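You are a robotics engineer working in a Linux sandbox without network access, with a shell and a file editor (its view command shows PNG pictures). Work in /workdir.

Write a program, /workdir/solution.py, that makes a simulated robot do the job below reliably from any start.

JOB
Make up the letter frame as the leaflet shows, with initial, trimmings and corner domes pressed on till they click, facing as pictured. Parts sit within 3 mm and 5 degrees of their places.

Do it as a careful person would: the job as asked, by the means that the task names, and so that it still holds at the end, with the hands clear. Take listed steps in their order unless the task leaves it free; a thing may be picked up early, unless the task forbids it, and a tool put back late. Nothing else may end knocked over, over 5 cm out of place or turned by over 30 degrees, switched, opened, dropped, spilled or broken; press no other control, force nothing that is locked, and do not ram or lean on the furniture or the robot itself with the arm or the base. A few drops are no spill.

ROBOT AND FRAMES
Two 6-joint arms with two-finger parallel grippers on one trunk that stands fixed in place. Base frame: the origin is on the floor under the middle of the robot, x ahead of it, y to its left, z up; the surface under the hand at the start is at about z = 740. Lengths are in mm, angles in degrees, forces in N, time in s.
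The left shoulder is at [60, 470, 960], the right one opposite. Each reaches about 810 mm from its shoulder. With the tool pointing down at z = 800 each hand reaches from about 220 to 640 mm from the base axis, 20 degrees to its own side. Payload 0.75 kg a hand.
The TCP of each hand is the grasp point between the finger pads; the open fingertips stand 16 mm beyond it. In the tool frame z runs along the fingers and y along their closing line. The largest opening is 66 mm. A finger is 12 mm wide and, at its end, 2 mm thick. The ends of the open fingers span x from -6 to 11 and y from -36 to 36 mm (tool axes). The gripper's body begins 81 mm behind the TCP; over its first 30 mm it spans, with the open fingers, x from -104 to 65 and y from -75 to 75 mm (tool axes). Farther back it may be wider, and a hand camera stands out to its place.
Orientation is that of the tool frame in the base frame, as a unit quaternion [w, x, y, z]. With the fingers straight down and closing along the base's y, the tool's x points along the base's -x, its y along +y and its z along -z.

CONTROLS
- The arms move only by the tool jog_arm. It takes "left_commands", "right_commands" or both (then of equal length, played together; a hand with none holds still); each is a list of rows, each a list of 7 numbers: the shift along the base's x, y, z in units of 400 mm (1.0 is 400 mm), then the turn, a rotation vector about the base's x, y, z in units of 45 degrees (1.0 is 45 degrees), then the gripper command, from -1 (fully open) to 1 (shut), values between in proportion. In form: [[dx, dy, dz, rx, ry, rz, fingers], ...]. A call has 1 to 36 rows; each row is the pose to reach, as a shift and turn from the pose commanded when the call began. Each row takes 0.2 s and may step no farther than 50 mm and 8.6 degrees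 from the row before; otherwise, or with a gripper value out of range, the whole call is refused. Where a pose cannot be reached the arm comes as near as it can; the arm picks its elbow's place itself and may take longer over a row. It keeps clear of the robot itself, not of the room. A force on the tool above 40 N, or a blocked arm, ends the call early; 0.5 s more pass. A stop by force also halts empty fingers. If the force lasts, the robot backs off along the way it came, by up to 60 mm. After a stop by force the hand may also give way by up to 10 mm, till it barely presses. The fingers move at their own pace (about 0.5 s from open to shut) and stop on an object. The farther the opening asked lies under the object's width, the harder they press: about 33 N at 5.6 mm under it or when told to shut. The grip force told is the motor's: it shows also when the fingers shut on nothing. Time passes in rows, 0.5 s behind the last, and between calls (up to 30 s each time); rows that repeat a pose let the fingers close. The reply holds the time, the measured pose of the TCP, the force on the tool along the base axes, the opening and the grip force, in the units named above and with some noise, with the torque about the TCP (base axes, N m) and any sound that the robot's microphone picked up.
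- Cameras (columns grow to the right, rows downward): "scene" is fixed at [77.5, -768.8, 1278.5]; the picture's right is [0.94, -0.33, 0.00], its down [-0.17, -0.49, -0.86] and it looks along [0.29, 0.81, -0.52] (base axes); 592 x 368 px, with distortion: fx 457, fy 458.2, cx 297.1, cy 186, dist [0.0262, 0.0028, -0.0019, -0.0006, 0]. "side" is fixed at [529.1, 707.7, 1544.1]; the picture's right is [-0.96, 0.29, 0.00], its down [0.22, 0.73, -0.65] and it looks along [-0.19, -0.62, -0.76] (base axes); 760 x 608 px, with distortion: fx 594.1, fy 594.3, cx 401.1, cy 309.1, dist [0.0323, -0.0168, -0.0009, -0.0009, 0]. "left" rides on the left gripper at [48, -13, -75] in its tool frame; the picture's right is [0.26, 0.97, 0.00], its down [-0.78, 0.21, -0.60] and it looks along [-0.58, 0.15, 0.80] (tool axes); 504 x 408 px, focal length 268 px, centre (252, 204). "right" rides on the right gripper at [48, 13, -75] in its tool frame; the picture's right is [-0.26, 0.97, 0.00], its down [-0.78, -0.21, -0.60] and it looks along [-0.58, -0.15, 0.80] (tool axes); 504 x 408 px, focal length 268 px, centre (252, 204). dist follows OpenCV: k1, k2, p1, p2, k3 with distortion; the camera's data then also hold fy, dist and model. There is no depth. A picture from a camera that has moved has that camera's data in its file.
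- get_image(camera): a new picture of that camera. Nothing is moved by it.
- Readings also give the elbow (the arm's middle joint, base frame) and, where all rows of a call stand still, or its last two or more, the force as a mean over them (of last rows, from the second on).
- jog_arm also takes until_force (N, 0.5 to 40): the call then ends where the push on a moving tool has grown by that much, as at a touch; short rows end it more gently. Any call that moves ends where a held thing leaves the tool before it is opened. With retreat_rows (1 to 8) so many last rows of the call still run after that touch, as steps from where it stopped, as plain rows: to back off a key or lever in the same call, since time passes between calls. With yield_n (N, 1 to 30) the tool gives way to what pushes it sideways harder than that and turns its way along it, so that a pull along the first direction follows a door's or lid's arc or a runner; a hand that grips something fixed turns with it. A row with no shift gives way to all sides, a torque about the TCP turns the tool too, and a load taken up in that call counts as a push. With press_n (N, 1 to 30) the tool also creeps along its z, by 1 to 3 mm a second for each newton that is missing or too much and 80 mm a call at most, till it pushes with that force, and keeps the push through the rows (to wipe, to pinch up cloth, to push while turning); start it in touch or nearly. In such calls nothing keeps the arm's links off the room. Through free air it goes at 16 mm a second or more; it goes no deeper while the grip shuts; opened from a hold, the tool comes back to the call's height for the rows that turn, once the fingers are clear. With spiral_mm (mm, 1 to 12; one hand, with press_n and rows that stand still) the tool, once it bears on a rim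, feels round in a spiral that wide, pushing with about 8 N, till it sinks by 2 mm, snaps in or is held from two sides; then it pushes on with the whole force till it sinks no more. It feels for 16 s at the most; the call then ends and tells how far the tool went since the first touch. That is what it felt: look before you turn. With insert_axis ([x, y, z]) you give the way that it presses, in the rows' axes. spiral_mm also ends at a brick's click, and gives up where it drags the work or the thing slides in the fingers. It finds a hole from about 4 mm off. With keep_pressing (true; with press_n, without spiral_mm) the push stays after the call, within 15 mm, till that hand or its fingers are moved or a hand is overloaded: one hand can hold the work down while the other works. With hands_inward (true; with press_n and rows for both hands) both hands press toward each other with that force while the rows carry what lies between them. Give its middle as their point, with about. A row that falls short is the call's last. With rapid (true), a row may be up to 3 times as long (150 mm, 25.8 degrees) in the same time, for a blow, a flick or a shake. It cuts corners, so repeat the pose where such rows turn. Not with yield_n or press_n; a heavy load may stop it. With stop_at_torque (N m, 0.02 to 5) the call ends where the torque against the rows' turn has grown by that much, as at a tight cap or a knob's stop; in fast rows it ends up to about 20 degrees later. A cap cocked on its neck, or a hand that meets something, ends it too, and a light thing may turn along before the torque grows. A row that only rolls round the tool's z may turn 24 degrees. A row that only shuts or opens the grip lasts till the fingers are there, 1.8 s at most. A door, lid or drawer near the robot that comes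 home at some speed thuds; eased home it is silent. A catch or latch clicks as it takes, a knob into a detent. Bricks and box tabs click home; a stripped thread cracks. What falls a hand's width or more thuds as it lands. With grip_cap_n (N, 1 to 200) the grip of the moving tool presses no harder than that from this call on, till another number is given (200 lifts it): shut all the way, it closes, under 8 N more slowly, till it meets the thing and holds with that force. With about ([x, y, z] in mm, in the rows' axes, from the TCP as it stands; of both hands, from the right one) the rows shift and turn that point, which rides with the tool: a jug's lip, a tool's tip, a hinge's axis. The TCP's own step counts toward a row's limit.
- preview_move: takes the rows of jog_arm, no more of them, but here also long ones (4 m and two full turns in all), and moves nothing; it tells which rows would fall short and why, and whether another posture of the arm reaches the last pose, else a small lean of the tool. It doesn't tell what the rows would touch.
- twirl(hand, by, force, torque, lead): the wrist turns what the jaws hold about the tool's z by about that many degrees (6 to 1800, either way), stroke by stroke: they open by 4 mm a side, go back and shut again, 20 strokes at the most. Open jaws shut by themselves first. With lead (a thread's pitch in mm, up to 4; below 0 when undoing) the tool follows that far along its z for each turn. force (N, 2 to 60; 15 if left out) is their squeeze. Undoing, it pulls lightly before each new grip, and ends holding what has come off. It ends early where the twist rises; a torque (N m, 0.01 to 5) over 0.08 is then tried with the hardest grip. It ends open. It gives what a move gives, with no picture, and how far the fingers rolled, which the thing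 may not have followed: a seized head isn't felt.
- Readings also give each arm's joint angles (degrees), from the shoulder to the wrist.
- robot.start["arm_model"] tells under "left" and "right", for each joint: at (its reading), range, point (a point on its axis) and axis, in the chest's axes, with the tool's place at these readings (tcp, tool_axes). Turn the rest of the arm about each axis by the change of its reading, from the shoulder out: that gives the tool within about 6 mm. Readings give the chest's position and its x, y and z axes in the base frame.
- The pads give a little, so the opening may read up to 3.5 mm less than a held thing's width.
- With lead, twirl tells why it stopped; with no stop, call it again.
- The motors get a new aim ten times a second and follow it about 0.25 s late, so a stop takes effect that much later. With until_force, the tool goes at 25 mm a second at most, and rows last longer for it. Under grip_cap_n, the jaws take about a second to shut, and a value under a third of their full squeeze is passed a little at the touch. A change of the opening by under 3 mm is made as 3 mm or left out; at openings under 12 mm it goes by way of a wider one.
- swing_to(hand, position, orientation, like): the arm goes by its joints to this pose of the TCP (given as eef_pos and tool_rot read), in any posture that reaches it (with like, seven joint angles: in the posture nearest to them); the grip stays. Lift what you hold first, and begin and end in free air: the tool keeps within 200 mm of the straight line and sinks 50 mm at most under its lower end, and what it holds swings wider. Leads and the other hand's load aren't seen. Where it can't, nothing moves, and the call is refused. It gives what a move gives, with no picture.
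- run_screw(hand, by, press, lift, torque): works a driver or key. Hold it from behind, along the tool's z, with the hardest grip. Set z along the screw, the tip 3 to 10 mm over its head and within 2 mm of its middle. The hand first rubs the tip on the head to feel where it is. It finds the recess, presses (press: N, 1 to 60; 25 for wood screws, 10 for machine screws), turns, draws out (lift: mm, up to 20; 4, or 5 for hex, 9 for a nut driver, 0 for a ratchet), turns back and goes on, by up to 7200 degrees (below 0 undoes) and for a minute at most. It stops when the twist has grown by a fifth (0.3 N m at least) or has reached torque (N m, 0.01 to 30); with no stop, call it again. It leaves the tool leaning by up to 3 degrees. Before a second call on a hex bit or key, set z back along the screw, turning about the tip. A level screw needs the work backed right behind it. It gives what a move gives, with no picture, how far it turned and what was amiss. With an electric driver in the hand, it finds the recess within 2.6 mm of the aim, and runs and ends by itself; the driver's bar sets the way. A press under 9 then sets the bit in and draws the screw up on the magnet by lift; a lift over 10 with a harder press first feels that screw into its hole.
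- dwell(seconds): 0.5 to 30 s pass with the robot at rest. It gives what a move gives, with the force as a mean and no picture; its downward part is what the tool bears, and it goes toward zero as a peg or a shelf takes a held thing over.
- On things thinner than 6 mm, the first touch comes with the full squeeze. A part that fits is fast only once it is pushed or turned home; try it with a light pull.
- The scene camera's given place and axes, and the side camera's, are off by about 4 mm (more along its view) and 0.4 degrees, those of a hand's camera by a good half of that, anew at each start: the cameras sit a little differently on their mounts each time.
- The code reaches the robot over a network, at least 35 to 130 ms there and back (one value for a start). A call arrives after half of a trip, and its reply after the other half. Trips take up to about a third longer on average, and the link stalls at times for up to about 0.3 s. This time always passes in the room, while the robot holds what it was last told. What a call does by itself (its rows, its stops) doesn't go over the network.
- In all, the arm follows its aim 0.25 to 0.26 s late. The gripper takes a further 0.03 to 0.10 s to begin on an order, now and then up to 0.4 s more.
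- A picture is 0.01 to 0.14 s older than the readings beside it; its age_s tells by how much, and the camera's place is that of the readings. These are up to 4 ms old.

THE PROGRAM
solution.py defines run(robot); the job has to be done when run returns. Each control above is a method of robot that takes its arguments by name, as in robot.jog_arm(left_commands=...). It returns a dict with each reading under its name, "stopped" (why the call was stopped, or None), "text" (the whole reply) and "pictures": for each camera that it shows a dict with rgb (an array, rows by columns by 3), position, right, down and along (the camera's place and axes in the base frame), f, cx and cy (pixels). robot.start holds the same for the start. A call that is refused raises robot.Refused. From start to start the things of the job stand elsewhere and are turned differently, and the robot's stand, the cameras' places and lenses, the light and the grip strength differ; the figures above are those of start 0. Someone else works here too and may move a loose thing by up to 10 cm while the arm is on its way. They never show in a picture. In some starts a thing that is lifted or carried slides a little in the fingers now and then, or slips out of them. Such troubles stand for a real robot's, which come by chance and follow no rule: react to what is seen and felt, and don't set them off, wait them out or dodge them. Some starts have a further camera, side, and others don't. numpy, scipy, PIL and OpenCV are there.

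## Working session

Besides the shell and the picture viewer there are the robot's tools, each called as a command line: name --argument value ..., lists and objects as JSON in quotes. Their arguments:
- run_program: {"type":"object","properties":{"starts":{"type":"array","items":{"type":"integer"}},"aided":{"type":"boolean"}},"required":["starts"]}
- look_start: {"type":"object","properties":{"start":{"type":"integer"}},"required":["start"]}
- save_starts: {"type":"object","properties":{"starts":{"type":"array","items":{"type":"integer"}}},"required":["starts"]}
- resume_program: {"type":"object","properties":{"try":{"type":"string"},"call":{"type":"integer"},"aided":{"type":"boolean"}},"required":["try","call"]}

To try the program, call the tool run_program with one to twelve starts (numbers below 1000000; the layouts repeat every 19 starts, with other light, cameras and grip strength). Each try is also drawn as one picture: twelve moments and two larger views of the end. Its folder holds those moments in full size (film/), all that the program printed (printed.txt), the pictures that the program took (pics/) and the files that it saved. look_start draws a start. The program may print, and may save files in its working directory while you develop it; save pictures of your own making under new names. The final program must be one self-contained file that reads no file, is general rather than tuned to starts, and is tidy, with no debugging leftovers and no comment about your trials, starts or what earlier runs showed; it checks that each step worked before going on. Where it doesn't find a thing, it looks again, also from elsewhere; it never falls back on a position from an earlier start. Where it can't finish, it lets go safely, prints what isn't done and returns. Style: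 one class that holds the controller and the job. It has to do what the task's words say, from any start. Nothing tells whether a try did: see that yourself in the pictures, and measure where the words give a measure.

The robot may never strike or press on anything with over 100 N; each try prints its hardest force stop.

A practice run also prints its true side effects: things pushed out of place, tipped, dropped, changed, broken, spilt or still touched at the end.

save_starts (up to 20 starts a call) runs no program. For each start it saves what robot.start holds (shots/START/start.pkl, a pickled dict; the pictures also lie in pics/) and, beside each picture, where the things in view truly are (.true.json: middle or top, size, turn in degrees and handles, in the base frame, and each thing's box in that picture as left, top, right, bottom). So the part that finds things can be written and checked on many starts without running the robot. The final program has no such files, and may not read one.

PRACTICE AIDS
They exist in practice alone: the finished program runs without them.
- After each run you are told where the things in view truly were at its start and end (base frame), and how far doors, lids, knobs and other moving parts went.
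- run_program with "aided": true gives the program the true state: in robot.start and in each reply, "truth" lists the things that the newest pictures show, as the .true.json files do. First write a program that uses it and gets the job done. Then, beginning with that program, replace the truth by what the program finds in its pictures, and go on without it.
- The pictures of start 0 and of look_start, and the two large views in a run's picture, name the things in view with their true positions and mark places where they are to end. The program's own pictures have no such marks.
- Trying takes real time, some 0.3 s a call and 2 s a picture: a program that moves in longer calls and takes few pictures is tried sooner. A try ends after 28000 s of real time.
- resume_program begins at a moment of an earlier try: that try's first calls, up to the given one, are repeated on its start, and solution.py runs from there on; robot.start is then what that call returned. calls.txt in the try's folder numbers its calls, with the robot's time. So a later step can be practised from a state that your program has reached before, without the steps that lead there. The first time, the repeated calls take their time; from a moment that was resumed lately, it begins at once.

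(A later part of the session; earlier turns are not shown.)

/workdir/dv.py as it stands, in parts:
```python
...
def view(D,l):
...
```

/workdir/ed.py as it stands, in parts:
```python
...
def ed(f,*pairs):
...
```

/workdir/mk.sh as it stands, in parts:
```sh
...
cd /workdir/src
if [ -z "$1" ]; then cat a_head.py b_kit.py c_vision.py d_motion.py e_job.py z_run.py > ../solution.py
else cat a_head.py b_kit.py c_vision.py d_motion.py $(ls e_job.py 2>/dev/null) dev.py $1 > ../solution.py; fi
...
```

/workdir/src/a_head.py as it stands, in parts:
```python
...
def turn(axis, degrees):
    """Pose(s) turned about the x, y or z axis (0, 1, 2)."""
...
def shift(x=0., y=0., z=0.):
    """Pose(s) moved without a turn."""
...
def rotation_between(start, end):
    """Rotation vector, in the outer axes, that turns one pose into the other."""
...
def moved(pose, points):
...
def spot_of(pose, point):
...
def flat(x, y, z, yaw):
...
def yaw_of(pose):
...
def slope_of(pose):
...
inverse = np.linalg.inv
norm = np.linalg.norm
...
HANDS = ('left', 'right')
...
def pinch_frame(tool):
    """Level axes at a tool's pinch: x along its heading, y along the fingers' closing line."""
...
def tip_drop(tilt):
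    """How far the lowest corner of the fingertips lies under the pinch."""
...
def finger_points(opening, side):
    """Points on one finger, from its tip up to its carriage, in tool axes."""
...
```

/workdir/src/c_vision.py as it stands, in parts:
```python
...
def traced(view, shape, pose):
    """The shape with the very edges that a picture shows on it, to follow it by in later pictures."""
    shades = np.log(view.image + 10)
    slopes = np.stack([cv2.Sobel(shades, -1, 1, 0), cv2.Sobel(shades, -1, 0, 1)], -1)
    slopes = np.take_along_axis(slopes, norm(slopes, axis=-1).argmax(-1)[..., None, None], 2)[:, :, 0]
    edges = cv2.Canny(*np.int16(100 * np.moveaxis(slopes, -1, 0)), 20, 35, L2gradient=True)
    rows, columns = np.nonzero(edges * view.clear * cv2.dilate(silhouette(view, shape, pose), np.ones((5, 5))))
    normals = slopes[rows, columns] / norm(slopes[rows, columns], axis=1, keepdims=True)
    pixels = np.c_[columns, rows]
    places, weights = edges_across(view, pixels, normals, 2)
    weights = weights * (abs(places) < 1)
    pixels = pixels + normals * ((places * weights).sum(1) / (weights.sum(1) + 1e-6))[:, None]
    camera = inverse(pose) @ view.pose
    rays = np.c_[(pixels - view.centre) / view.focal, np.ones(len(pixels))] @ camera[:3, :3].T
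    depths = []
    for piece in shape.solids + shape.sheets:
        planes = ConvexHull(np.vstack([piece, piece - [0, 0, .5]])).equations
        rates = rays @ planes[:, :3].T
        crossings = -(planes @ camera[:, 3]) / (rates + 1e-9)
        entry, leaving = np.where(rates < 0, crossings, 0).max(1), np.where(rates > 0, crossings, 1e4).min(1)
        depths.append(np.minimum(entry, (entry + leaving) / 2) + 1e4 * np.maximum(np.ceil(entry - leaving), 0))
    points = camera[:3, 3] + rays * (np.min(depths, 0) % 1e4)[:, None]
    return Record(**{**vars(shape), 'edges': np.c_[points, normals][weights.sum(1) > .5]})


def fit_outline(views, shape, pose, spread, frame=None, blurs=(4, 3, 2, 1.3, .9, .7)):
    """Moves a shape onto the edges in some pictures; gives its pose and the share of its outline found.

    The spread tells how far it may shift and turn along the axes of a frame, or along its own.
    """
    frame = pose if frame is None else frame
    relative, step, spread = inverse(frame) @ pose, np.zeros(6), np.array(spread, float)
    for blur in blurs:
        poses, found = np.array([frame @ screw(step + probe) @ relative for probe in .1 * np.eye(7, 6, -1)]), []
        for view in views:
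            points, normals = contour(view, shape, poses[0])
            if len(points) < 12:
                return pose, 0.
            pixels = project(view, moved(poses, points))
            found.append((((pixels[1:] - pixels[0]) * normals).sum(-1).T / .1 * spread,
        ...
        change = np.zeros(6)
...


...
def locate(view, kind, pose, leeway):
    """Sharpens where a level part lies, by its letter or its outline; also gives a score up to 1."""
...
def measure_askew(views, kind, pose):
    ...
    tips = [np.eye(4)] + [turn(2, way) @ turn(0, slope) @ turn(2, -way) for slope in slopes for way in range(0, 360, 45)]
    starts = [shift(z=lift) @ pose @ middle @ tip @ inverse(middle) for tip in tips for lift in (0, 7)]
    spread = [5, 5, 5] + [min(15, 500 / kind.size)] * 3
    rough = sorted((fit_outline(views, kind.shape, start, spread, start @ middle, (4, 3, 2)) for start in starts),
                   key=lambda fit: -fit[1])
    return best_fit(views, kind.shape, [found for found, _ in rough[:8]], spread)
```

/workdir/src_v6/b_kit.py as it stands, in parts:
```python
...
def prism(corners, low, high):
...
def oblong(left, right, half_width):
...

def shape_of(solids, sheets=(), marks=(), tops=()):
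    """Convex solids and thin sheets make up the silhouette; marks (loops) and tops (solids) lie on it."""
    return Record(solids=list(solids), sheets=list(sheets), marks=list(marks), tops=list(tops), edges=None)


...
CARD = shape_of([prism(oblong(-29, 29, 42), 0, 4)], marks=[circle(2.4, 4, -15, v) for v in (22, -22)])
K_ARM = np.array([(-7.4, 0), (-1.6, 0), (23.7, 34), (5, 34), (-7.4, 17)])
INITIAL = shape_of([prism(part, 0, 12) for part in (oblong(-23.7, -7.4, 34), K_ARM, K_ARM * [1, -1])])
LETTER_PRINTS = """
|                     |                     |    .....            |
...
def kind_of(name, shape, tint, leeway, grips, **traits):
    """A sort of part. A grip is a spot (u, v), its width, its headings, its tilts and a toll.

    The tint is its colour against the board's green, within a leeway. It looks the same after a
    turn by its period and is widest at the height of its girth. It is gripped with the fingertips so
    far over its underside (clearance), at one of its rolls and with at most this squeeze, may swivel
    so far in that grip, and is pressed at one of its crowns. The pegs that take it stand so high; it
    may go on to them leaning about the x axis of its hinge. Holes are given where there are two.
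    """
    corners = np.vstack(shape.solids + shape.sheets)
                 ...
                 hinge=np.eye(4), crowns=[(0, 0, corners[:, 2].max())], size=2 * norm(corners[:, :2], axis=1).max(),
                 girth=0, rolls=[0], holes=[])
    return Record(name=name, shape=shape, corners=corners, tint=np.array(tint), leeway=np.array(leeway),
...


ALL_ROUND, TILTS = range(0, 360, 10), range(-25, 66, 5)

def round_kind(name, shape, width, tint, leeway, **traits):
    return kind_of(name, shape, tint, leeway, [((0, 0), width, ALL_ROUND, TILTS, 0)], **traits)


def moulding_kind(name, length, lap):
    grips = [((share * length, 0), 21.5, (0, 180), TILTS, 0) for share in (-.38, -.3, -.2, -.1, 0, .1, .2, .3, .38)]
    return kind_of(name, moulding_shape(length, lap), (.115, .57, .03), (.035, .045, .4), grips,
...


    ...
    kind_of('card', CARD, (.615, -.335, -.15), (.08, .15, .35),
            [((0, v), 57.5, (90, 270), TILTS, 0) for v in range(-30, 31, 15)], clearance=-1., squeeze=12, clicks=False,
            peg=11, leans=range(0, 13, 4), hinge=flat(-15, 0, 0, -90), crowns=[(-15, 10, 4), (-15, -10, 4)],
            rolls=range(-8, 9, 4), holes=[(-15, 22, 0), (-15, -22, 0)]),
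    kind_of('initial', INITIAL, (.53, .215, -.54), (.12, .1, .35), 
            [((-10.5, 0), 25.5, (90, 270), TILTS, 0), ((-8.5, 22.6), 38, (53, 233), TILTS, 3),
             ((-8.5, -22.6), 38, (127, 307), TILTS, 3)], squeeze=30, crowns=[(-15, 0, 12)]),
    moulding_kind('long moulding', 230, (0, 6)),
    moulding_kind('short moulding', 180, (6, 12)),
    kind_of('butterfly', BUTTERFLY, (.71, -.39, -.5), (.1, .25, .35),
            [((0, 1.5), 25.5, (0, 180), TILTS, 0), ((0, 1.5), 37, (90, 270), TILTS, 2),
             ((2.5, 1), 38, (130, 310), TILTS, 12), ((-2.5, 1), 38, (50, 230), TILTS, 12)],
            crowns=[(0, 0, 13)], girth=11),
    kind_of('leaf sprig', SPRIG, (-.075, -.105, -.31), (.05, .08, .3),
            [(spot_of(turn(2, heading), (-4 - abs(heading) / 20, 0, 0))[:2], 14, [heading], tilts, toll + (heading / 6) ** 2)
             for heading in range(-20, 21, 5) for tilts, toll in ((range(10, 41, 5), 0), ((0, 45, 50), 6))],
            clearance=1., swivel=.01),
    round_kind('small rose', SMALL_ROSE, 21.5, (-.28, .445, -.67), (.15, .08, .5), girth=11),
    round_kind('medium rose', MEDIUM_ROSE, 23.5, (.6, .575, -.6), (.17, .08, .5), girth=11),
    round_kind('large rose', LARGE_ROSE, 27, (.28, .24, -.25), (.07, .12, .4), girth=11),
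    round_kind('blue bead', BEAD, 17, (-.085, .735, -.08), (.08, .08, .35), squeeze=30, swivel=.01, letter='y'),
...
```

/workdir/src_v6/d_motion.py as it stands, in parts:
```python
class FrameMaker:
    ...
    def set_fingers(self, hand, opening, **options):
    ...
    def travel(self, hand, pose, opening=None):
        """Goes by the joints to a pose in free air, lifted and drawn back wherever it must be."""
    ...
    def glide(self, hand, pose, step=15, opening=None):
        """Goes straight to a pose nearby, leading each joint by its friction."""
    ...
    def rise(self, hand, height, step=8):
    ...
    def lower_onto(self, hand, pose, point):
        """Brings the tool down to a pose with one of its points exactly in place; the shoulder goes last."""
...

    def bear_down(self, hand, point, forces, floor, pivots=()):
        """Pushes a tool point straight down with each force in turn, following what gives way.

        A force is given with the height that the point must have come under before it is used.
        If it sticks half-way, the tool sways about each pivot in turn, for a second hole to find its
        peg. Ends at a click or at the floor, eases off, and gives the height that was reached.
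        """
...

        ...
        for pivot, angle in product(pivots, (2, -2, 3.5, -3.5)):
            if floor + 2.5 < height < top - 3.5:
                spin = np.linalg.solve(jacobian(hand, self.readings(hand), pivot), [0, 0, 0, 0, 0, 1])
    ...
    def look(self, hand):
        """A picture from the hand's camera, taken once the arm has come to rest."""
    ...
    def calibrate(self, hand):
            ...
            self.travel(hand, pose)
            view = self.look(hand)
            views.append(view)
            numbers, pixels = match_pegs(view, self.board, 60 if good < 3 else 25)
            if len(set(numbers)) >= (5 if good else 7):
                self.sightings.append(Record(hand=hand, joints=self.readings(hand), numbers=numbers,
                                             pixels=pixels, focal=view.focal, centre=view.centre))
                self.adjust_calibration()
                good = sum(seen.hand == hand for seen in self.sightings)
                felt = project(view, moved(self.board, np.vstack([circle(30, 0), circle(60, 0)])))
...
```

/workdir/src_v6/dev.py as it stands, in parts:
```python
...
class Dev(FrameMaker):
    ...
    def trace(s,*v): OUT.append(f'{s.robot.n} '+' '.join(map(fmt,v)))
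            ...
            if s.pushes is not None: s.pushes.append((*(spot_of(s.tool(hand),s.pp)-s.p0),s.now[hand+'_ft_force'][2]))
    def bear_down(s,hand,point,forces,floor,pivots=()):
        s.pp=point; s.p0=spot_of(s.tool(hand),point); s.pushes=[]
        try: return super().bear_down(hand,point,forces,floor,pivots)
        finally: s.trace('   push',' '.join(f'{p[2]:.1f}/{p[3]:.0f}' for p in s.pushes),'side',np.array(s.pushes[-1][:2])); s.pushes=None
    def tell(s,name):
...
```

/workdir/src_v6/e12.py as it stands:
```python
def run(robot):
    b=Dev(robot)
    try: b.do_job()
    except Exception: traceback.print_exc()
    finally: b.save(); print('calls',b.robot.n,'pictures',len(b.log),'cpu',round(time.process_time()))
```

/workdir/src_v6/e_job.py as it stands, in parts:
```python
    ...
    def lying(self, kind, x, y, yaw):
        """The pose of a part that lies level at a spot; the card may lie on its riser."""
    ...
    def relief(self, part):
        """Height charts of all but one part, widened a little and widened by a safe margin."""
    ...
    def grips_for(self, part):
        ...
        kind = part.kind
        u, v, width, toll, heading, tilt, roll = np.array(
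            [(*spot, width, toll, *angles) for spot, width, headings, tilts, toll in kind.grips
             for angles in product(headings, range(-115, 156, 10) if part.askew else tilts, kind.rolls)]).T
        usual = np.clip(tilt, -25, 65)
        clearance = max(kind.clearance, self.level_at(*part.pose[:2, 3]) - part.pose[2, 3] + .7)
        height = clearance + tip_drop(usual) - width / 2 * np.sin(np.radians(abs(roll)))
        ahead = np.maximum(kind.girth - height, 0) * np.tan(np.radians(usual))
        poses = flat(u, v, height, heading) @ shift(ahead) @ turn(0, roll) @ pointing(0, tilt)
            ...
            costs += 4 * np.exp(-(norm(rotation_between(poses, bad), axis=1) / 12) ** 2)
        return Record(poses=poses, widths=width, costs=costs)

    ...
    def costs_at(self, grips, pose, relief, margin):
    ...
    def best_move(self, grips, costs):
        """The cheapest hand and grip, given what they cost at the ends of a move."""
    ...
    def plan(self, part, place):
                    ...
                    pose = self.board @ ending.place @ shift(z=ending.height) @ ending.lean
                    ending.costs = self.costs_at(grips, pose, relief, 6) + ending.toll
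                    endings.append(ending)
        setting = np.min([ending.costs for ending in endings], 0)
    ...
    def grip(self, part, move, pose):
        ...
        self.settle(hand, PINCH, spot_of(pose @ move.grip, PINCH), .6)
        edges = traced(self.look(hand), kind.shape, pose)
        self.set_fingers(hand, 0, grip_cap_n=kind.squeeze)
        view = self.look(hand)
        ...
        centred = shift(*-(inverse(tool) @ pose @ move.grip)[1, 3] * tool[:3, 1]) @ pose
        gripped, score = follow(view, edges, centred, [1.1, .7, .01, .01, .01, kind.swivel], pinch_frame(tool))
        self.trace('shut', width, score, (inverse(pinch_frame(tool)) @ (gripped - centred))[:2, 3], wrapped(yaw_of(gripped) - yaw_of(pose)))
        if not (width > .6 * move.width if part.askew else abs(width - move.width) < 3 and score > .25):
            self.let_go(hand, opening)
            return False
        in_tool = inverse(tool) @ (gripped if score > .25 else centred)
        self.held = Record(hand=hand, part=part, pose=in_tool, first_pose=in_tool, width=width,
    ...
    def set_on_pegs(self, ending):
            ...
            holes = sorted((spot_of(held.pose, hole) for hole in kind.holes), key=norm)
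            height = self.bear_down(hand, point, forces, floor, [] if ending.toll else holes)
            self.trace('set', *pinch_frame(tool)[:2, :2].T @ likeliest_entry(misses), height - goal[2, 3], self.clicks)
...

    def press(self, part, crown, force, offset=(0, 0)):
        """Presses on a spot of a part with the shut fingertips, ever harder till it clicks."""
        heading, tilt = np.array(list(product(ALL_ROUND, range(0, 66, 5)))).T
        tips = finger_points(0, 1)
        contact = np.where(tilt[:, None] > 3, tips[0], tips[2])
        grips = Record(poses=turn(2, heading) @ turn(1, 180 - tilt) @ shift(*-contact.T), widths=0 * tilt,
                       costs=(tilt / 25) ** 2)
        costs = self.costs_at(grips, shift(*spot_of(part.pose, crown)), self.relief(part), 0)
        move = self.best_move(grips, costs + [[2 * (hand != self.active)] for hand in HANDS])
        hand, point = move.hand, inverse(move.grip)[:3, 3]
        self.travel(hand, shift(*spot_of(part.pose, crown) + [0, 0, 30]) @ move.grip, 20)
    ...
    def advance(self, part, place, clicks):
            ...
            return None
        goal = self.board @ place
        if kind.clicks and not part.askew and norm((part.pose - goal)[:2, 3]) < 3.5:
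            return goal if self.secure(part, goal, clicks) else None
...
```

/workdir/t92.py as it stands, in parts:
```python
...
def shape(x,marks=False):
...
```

```bash
cd /workdir; python3 - <<'E'
from ed import ed
# ---- kit
ed('b_kit.py',
'''def shape_of(solids, sheets=(), marks=(), tops=()):
    """Convex solids and thin sheets make up the silhouette; marks (loops) and tops (solids) lie on it."""
    return Record(solids=list(solids), sheets=list(sheets), marks=list(marks), tops=list(tops), edges=None)
''','''def shape_of(solids, sheets=(), marks=(), tops=(), dotted=False):
    """Convex solids and thin sheets make up the silhouette; marks (loops) and tops (solids) lie on it."""
    return Record(solids=list(solids), sheets=list(sheets), marks=list(marks), tops=list(tops), dotted=dotted, edges=None)
''',
'''K_ARM = np.array([(-7.4, 0), (-1.6, 0), (23.7, 34), (5, 34), (-7.4, 17)])
INITIAL = shape_of([prism(part, 0, 12) for part in (oblong(-23.7, -7.4, 34), K_ARM, K_ARM * [1, -1])])
''','''K_ARM = np.array([(-7, 0), (-2.3, 0), (24, 34), (6, 34), (-7, 15.2)])
INITIAL = shape_of([prism(part, 0, 12) for part in (oblong(-23.1, -7, 34), K_ARM, K_ARM * [1, -1])], dotted=True)
''',
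'''    """A sort of part. A grip is a spot (u, v), its width, its headings, its tilts and a toll.

    The tint is its colour against the board's green, within a leeway. It looks the same after a
    turn by its period and is widest at the height of its girth. It is gripped with the fingertips so
    far over its underside (clearance), at one of its rolls and with at most this squeeze, may swivel
    so far in that grip, and is pressed at one of its crowns. The pegs that take it stand so high; it
    may go on to them leaning about the x axis of its hinge. Holes are given where there are two.
    """''','''    """A sort of part. A grip is a spot (u, v, height), its width, its headings, its tilts and a toll.

    Rough grips are not steady enough to set it on its pegs. The tint is its colour against the
    board's green, within a leeway. It looks the same after a turn by its period. It is gripped with
    the fingertips at least so far over its underside (clearance), at one of its rolls and with at
    most this squeeze, may swivel so far in that grip, and is pressed at one of its crowns. The pegs
    that take it stand so high; it may go on to them leaning about the x axis of its hinge. Holes
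    are given where there are two.
    """''',
'''girth=0, rolls=[0], holes=[])''','''rough_grips=[], rolls=[0], holes=[])''',
'''def round_kind(name, shape, width, tint, leeway, **traits):
    return kind_of(name, shape, tint, leeway, [((0, 0), width, ALL_ROUND, TILTS, 0)], **traits)
''','''def round_kind(name, shape, width, tint, leeway, widest_at=0, **traits):
    return kind_of(name, shape, tint, leeway, [((0, 0, widest_at), width, ALL_ROUND, TILTS, 0)], **traits)


def stem_grips(headings):
    """Grips on the sprig's stem from behind its leaves."""
    return [(spot_of(turn(2, heading), (-4.5 - abs(heading) / 20, 0, 0)), 14, [heading], tilts, toll + (heading / 8) ** 2)
            for heading in headings for tilts, toll in ((range(10, 41, 5), 0), ((0, 45, 50), 6))]
''',
'''((share * length, 0), 21.5''','''((share * length, 0, 0), 21.5''',
'''[((0, v), 57.5''','''[((0, v, 0), 57.5''',
'''(.12, .1, .35), 
            [((-10.5, 0), 25.5, (90, 270), TILTS, 0), ((-8.5, 22.6), 38, (53, 233), TILTS, 3),
             ((-8.5, -22.6), 38, (127, 307), TILTS, 3)], squeeze=30, crowns=[(-15, 0, 12)]),''',
'''(.12, .1, .35),
            [((-10.5, 0, 0), 25.5, (90, 270), TILTS, 0), ((-8.5, 22.6, 0), 38, (53, 233), TILTS, 3),
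             ((-8.5, -22.6, 0), 38, (127, 307), TILTS, 3)], squeeze=30, crowns=[(-15, 0, 12)],
            holes=[(-15, 22, 0), (-15, -22, 0)]),''',
'''            [((0, 1.5), 25.5, (0, 180), TILTS, 0), ((0, 1.5), 37, (90, 270), TILTS, 2),
             ((2.5, 1), 38, (130, 310), TILTS, 12), ((-2.5, 1), 38, (50, 230), TILTS, 12)],
            crowns=[(0, 0, 13)], girth=11),''',
'''            [((0, 1.5, 13.5), 25.5, (0, 180), range(-15, 31, 5), 0), ((0, 1.5, 13.5), 25.5, (0, 180), (35, 40), 4),
             ((2.7, 1, 15), 40.5, (128, 308), TILTS, 2), ((-2.7, 1, 15), 40.5, (52, 232), TILTS, 2)],
            rough_grips=[((0, 10.8, 16), 39, (90, 270), TILTS, 3)], crowns=[(0, 0, 13)]),''',
'''(.05, .08, .3),
            [(spot_of(turn(2, heading), (-4 - abs(heading) / 20, 0, 0))[:2], 14, [heading], tilts, toll + (heading / 6) ** 2)
             for heading in range(-20, 21, 5) for tilts, toll in ((range(10, 41, 5), 0), ((0, 45, 50), 6))],
            clearance=1., swivel=.01),''','''(.05, .08, .3), stem_grips([0]),
            rough_grips=stem_grips([-20, -15, -10, -5, 5, 10, 15, 20]), clearance=1., squeeze=26),''',
'''(.15, .08, .5), girth=11''','''(.15, .08, .5), widest_at=11''','''(.17, .08, .5), girth=11''','''(.17, .08, .5), widest_at=11''','''(.07, .12, .4), girth=11''','''(.07, .12, .4), widest_at=11''')
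# ---- vision
ed('c_vision.py',
'''def fit_outline(views''','''def without_dots(view, pose):
    """The view with the small bright dots taken off a thing that lies at this pose."""
    size = int(4.5 * view.focal / max(norm((view.pose - pose)[:3, 3]), 50)) | 1
    disc = cv2.getStructuringElement(cv2.MORPH_ELLIPSE, (size, size))
    return Record(**{**vars(view), 'light': cv2.morphologyEx(view.light, cv2.MORPH_OPEN, disc)})


def fit_outline(views''',
'''    frame = pose if frame is None else frame
''','''    frame = pose if frame is None else frame
    views = [without_dots(view, pose) for view in views] if shape.dotted else views
''',
'''Record(**{**vars(shape), 'edges': np.c_''','''Record(**{**vars(shape), 'dotted': False, 'edges': np.c_''',
'''    starts = [shift(z=lift) @ pose @ middle @ tip @ inverse(middle) for tip in tips for lift in (0, 7)]
''','''    starts = [shift(z=lift) @ pose @ middle @ tip @ inverse(middle) for tip in tips for lift in (0, 7)]
    if kind.size > 150:
        starts += [pose @ shift(along, across, 4) @ middle @ turn(0, roll) @ inverse(middle)
                   for along, across, roll in product(range(-45, 46, 9), (-5, 5), (-90, -40, 0, 40, 90))]
''')
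# ---- job
ed('e_job.py',
'''        u, v, width, toll, heading, tilt, roll = np.array(
            [(*spot, width, toll, *angles) for spot, width, headings, tilts, toll in kind.grips
             for angles in product(''','''        u, v, widest, width, toll, rough, heading, tilt, roll = np.array(
            [(*spot, width, toll, number >= len(kind.grips), *angles)
             for number, (spot, width, headings, tilts, toll) in enumerate(kind.grips + kind.rough_grips)
             for angles in product(''',
'''        height = clearance + tip_drop(usual) -''','''        height = np.maximum(clearance, widest - 9) + tip_drop(usual) -''',
'''np.maximum(kind.girth - height, 0)''','''np.maximum(widest - height, 0)''',
'''Record(poses=poses, widths=width, costs=costs)''','''Record(poses=poses, widths=width, costs=costs, rough=rough)''',
'''relief, 6) + ending.toll
''','''relief, 6) + ending.toll + 40 * grips.rough
''',
'''        edges = traced(self.look(hand), kind.shape, pose)
''','''        view = self.look(hand)
        if kind.size < 60 and not part.askew:
            seen, score = locate(view, kind, pose, 1)
            self.trace('between', score, (seen - pose)[:2, 3], rotation_between(pose, seen)[2])
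            if score > .5 and (norm((seen - pose)[:2, 3]) > 1.5 or norm(rotation_between(pose, seen)) > 1.5):
                pose = seen
        edges = traced(view, kind.shape, pose)
''',
'''[1.1, .7, .01, .01, .01, kind.swivel]''','''[1.3, .7, 1.05, .01, .01, kind.swivel]''',
'''(inverse(pinch_frame(tool)) @ (gripped - centred))[:2, 3]''','''(inverse(pinch_frame(tool)) @ (gripped - centred))[:3, 3]''',
'''abs(width - move.width) < 3 and score > .25):''','''abs(width - move.width) < 3 and score > .36):''',
'''(gripped if score > .25 else centred)''','''(gripped if score > .36 else centred)''',
'''    def press(self, part, crown, force, offset=(0, 0)):
        """Presses on a spot of a part with the shut fingertips, ever harder till it clicks."""
        heading, tilt = np.array(list(product(ALL_ROUND, range(0, 66, 5)))).T
        tips = finger_points(0, 1)
        contact = np.where(tilt[:, None] > 3, tips[0], tips[2])
        grips = Record(poses=turn(2, heading) @ turn(1, 180 - tilt) @ shift(*-contact.T), widths=0 * tilt,
                       costs=(tilt / 25) ** 2)
        costs = self.costs_at(grips, shift(*spot_of(part.pose, crown)), self.relief(part), 0)
        move = self.best_move(grips, costs + [[2 * (hand != self.active)] for hand in HANDS])
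        hand, point''','''    def best_touch(self, part, spot, headings):
        """The cheapest hand and pose for touching a spot with the lowest edge of the shut fingertips."""
        heading, tilt = np.array(list(product(headings, range(0, 66, 5)))).T
        tips = finger_points(0, 1)
        contact = np.where(tilt[:, None] > 3, tips[0], tips[2])
        grips = Record(poses=turn(2, heading) @ turn(1, 180 - tilt) @ shift(*-contact.T), widths=0 * tilt,
                       costs=(tilt / 25) ** 2)
        costs = self.costs_at(grips, shift(*spot), self.relief(part), 0)
        return self.best_move(grips, costs + [[2 * (hand != self.active)] for hand in HANDS])

    def topple(self, part):
        """Pushes a part that stands on its side over on to its underside."""
        kind, yaw = part.kind, np.degrees(np.arctan2(*-part.pose[1::-1, 2]))
        heights = moved(part.pose, kind.corners)[:, 2]
        low, tall = heights.min(), np.ptp(heights)
        face = flat(*spot_of(part.pose, np.mean(kind.crowns, 0))[:2], low + .62 * tall, yaw)
        move = self.best_touch(part, spot_of(face, (-12, 0, 0)), yaw + np.arange(-90, 91, 15))
        self.trace('topple', move.hand, move.cost, 180 - slope_of(move.grip), face[:3, 3], yaw)
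        self.set_fingers(move.hand, 0, grip_cap_n=200)
        start, *stroke = [shift(*spot_of(face, spot)) @ move.grip
                          for spot in ((-12, 0, 0), (-2, 0, 0), (.9 * tall, 0, .4 * tall))]
        self.travel(move.hand, shift(z=30) @ start)
        self.lower_onto(move.hand, start, inverse(move.grip)[:3, 3])
        for pose in stroke:
            self.glide(move.hand, pose, 1.5)
        self.rise(move.hand, 30)
        part.pose = self.lying(kind, *spot_of(face, (12 + tall / 2, 0, 0))[:2], yaw_of(part.pose))
        part.suspect = True

    def press(self, part, crown, force, offset=(0, 0)):
        """Presses on a spot of a part with the shut fingertips, ever harder till it clicks."""
        move = self.best_touch(part, spot_of(part.pose, crown), ALL_ROUND)
        hand, point''',
'''        goal = self.board @ place
        if kind.clicks and not''','''        if part.askew and 70 < slope_of(part.pose) < 110:
            return self.topple(part)
        goal = self.board @ place
        if kind.clicks and not''',
'''self.bear_down(hand, point, forces, floor, [] if ending.toll else holes)''','''self.bear_down(hand, point, forces, floor, [] if ending.toll else holes, 0 if misses else 3.5)''')
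ed('d_motion.py',
'''    def bear_down(self, hand, point, forces, floor, pivots=()):''','''    def bear_down(self, hand, point, forces, floor, pivots=(), depth=0):''',
'''        If it sticks half-way, the tool sways about each pivot in turn, for a second hole to find its
        peg. Ends''','''        If it sticks after sinking by a depth, the tool sways about each pivot in turn, for a second hole
        to find its peg. Ends''',
'''if floor + 2.5 < height < top - 3.5:''','''if floor + 2.5 < height < top - depth + .5:''')
ed('dev.py','''def bear_down(s,hand,point,forces,floor,pivots=()):''','''def bear_down(s,hand,point,forces,floor,*more):''','''forces,floor,pivots)
        finally''','''forces,floor,*more)
        finally''')
E
grep -n "floor + 2.5" src/*.py; ./mk.sh e12.py; python3 plans.py 2>&1 | sed 's/ c:.* b:/ b:/' | cut -c1-200
```

```text
src/d_motion.py:206:            if floor + 2.5 < height < top - depth + .5:
src/e_job.py:428:        entered = top - 2 if ending.early else top - 3 if home or ending.toll else floor + 2.5
 0  b:R0>L0 ls:R10>L10 lm:L-10 lm:L-5 sm:L-5 sm:L-25 cd:L30 cd:R20 cd:R40 cd:R-5 4s
 1  b:R-5>L10 ls:R20>L15 lm:L25 lm:L0 sm:L0 sm:L0>R25 cd:L40 cd:R30 cd:R0>L0 cd:R0 7s
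 2  b:R0>L25 ls:R10>L25 lm:L35l4(11) lm:L0 sm:L5 sm:R30 cd:R0>L20 cd:R35 cd:R0>L0 cd:R10 7s
 3  b:R0>L0 ls:R10>L10 lm:L-5 lm:L0 sm:L0 sm:L-25 cd:L20 cd:R20 cd:R40 cd:R-5 5s
 4  b:R0>L25 ls:R10>L25 lm:L40l4(10) lm:L-5 sm:L5 sm:L15>R35 cd:R0>L20 cd:R35 cd:R0>L0 cd:R-5 9s
 5  b:R35 ls:R10 lm:L20>R30l4(10) lm:L25 sm:L25 sm:L20>R-5 cd:R0>L40 cd:R20 cd:R20 cd:R0 4s
 6  b:R0>L0 ls:R10>L10 lm:L-10 lm:L-5 sm:L-5 sm:L-15 cd:L40 cd:R20 cd:R40 cd:R5 6s
 7  b:R0>L10 ls:R10>L10 lm:L-15 lm:L0 sm:L0 sm:L0>R25 cd:L45 cd:R30 cd:R0>L0 cd:R5 9s
 8  b:R0>L20 ls:R10>L25 lm:L30 lm:L-5 sm:L0 sm:L-5>R10 cd:R0>L15 cd:R20 cd:R35 cd:R-5 7s
 9  b:R0>L10 ls:R10>L15 lm:L-20 lm:L0 sm:L0 sm:L-5>R25 cd:L30 cd:R30 cd:R0>L0 cd:R-5 9s
10  b:R0>L-5 ls:R10>L10 lm:L-15 lm:L0 sm:L5 sm:L0>R25 cd:L40 cd:R30 cd:R0>L0 cd:R5 9s
11  b:R25>L35 ls:R40>L40(49) lm:L35l24e(44) lm:L20 sm:L-15 sm:L5>R35 cd:R0>L40 cd:R45 cd:R10>L5 cd:R10 9s
12  b:R30 ls:R10 lm:L-25 lm:L5 sm:L0 sm:L-5>R0 cd:R40 cd:R5 cd:R15 cd:R10 2s
13  b:R30 ls:R10 lm:L30 lm:L5 sm:L0 sm:L-5>R5 cd:R40 cd:R5 cd:R20 cd:R-5 2s
14  b:R0>L25 ls:R20>L40 lm:L30l12(15) lm:L-10 sm:L10 sm:L0>R25 cd:R0>L30 cd:R30 cd:R40 cd:R0 9s
15  b:R5>L25 ls:R20>L35 lm:L0>L30l8(12) lm:L-10 sm:L10 sm:L10>R25 cd:R0>L25 cd:R30 cd:R45 cd:R0 8s
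16  b:R0>L30 ls:R0(7) lm:L10>R35l8(12) lm:L-15 sm:L-10 sm:L0>R15 cd:R0>L30 cd:R25 cd:R30 cd:R0 5s
17  b:R0>L0 ls:L40 lm:L-10 lm:L0 sm:L0 sm:L-20 cd:L15 cd:R35 cd:R0>L0 cd:R10 10s
18  b:R-5>L30 ls:R25>L40 lm:L35l16e(30) lm:L-5 sm:L-10 sm:L0>R35 cd:R0>L30 cd:R55(25) cd:R5>L5 cd:R20 14s
```

```bash
cd /workdir/src; ls; wc -l a_head.py b_kit.py c_vision.py d_motion.py e_job.py dev.py z_run.py e12.py e15.py; cat mk.sh; cat e12.py e15.py z_run.py
```

```text
a_head.py
b_kit.py
c_vision.py
d_motion.py
dev.py
e10.py
e11.py
e12.py
e13.py
e14.py
e15.py
e16.py
e17.py
e7.py
e8.py
e9.py
e_job.py
x0.py
x1.py
z_run.py
   209 a_head.py
   228 b_kit.py
   368 c_vision.py
   337 d_motion.py
   645 e_job.py
    76 dev.py
     4 z_run.py
     5 e12.py
    16 e15.py
  1888 total
def run(robot):
    b=Dev(robot)
    try: b.do_job()
    except Exception: traceback.print_exc()
    finally: b.save(); print('calls',b.robot.n,'pictures',len(b.log),'cpu',round(time.process_time()))
class Twist(Dev):
    twist=0; seen=()
    def set_on_pegs(s,ending):
        k=s.held.part.kind
        if s.twist and 'moulding' in k.name and not ending.toll and id(s.held.part) not in s.seen:
            s.seen+=(id(s.held.part),); h=np.array(min(k.holes,key=lambda h:norm(spot_of(s.held.pose,h)))); s.twist*=-1; s.trace('twist',s.twist)
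            ending=Record(**{**vars(ending),'place':ending.place@shift(*h)@turn(2,s.twist)@shift(*-h)})
        return super().set_on_pegs(ending)
def run(robot):
    b=Twist(robot)
    try:
        card=[t['centre'] for t in robot.start.get('truth') or [] if t['name']=='mount card']; at=lambda x,y: bool(card) and norm(np.array(card[0][:2])-[x,y])<8
        b.twist=1.0*at(267,70)+1.6*at(291,-28)
        b.do_job(); b.closeups()
    except Exception as e: OUT.append(traceback.format_exc()); print('CRASH',str(e)[:100])
    finally: b.save(); print('calls',b.robot.n,'pictures',len(b.log),'cpu',round(time.process_time()))


def run(robot):
    FrameMaker(robot).do_job()cat: mk.sh: No such file or directory
```

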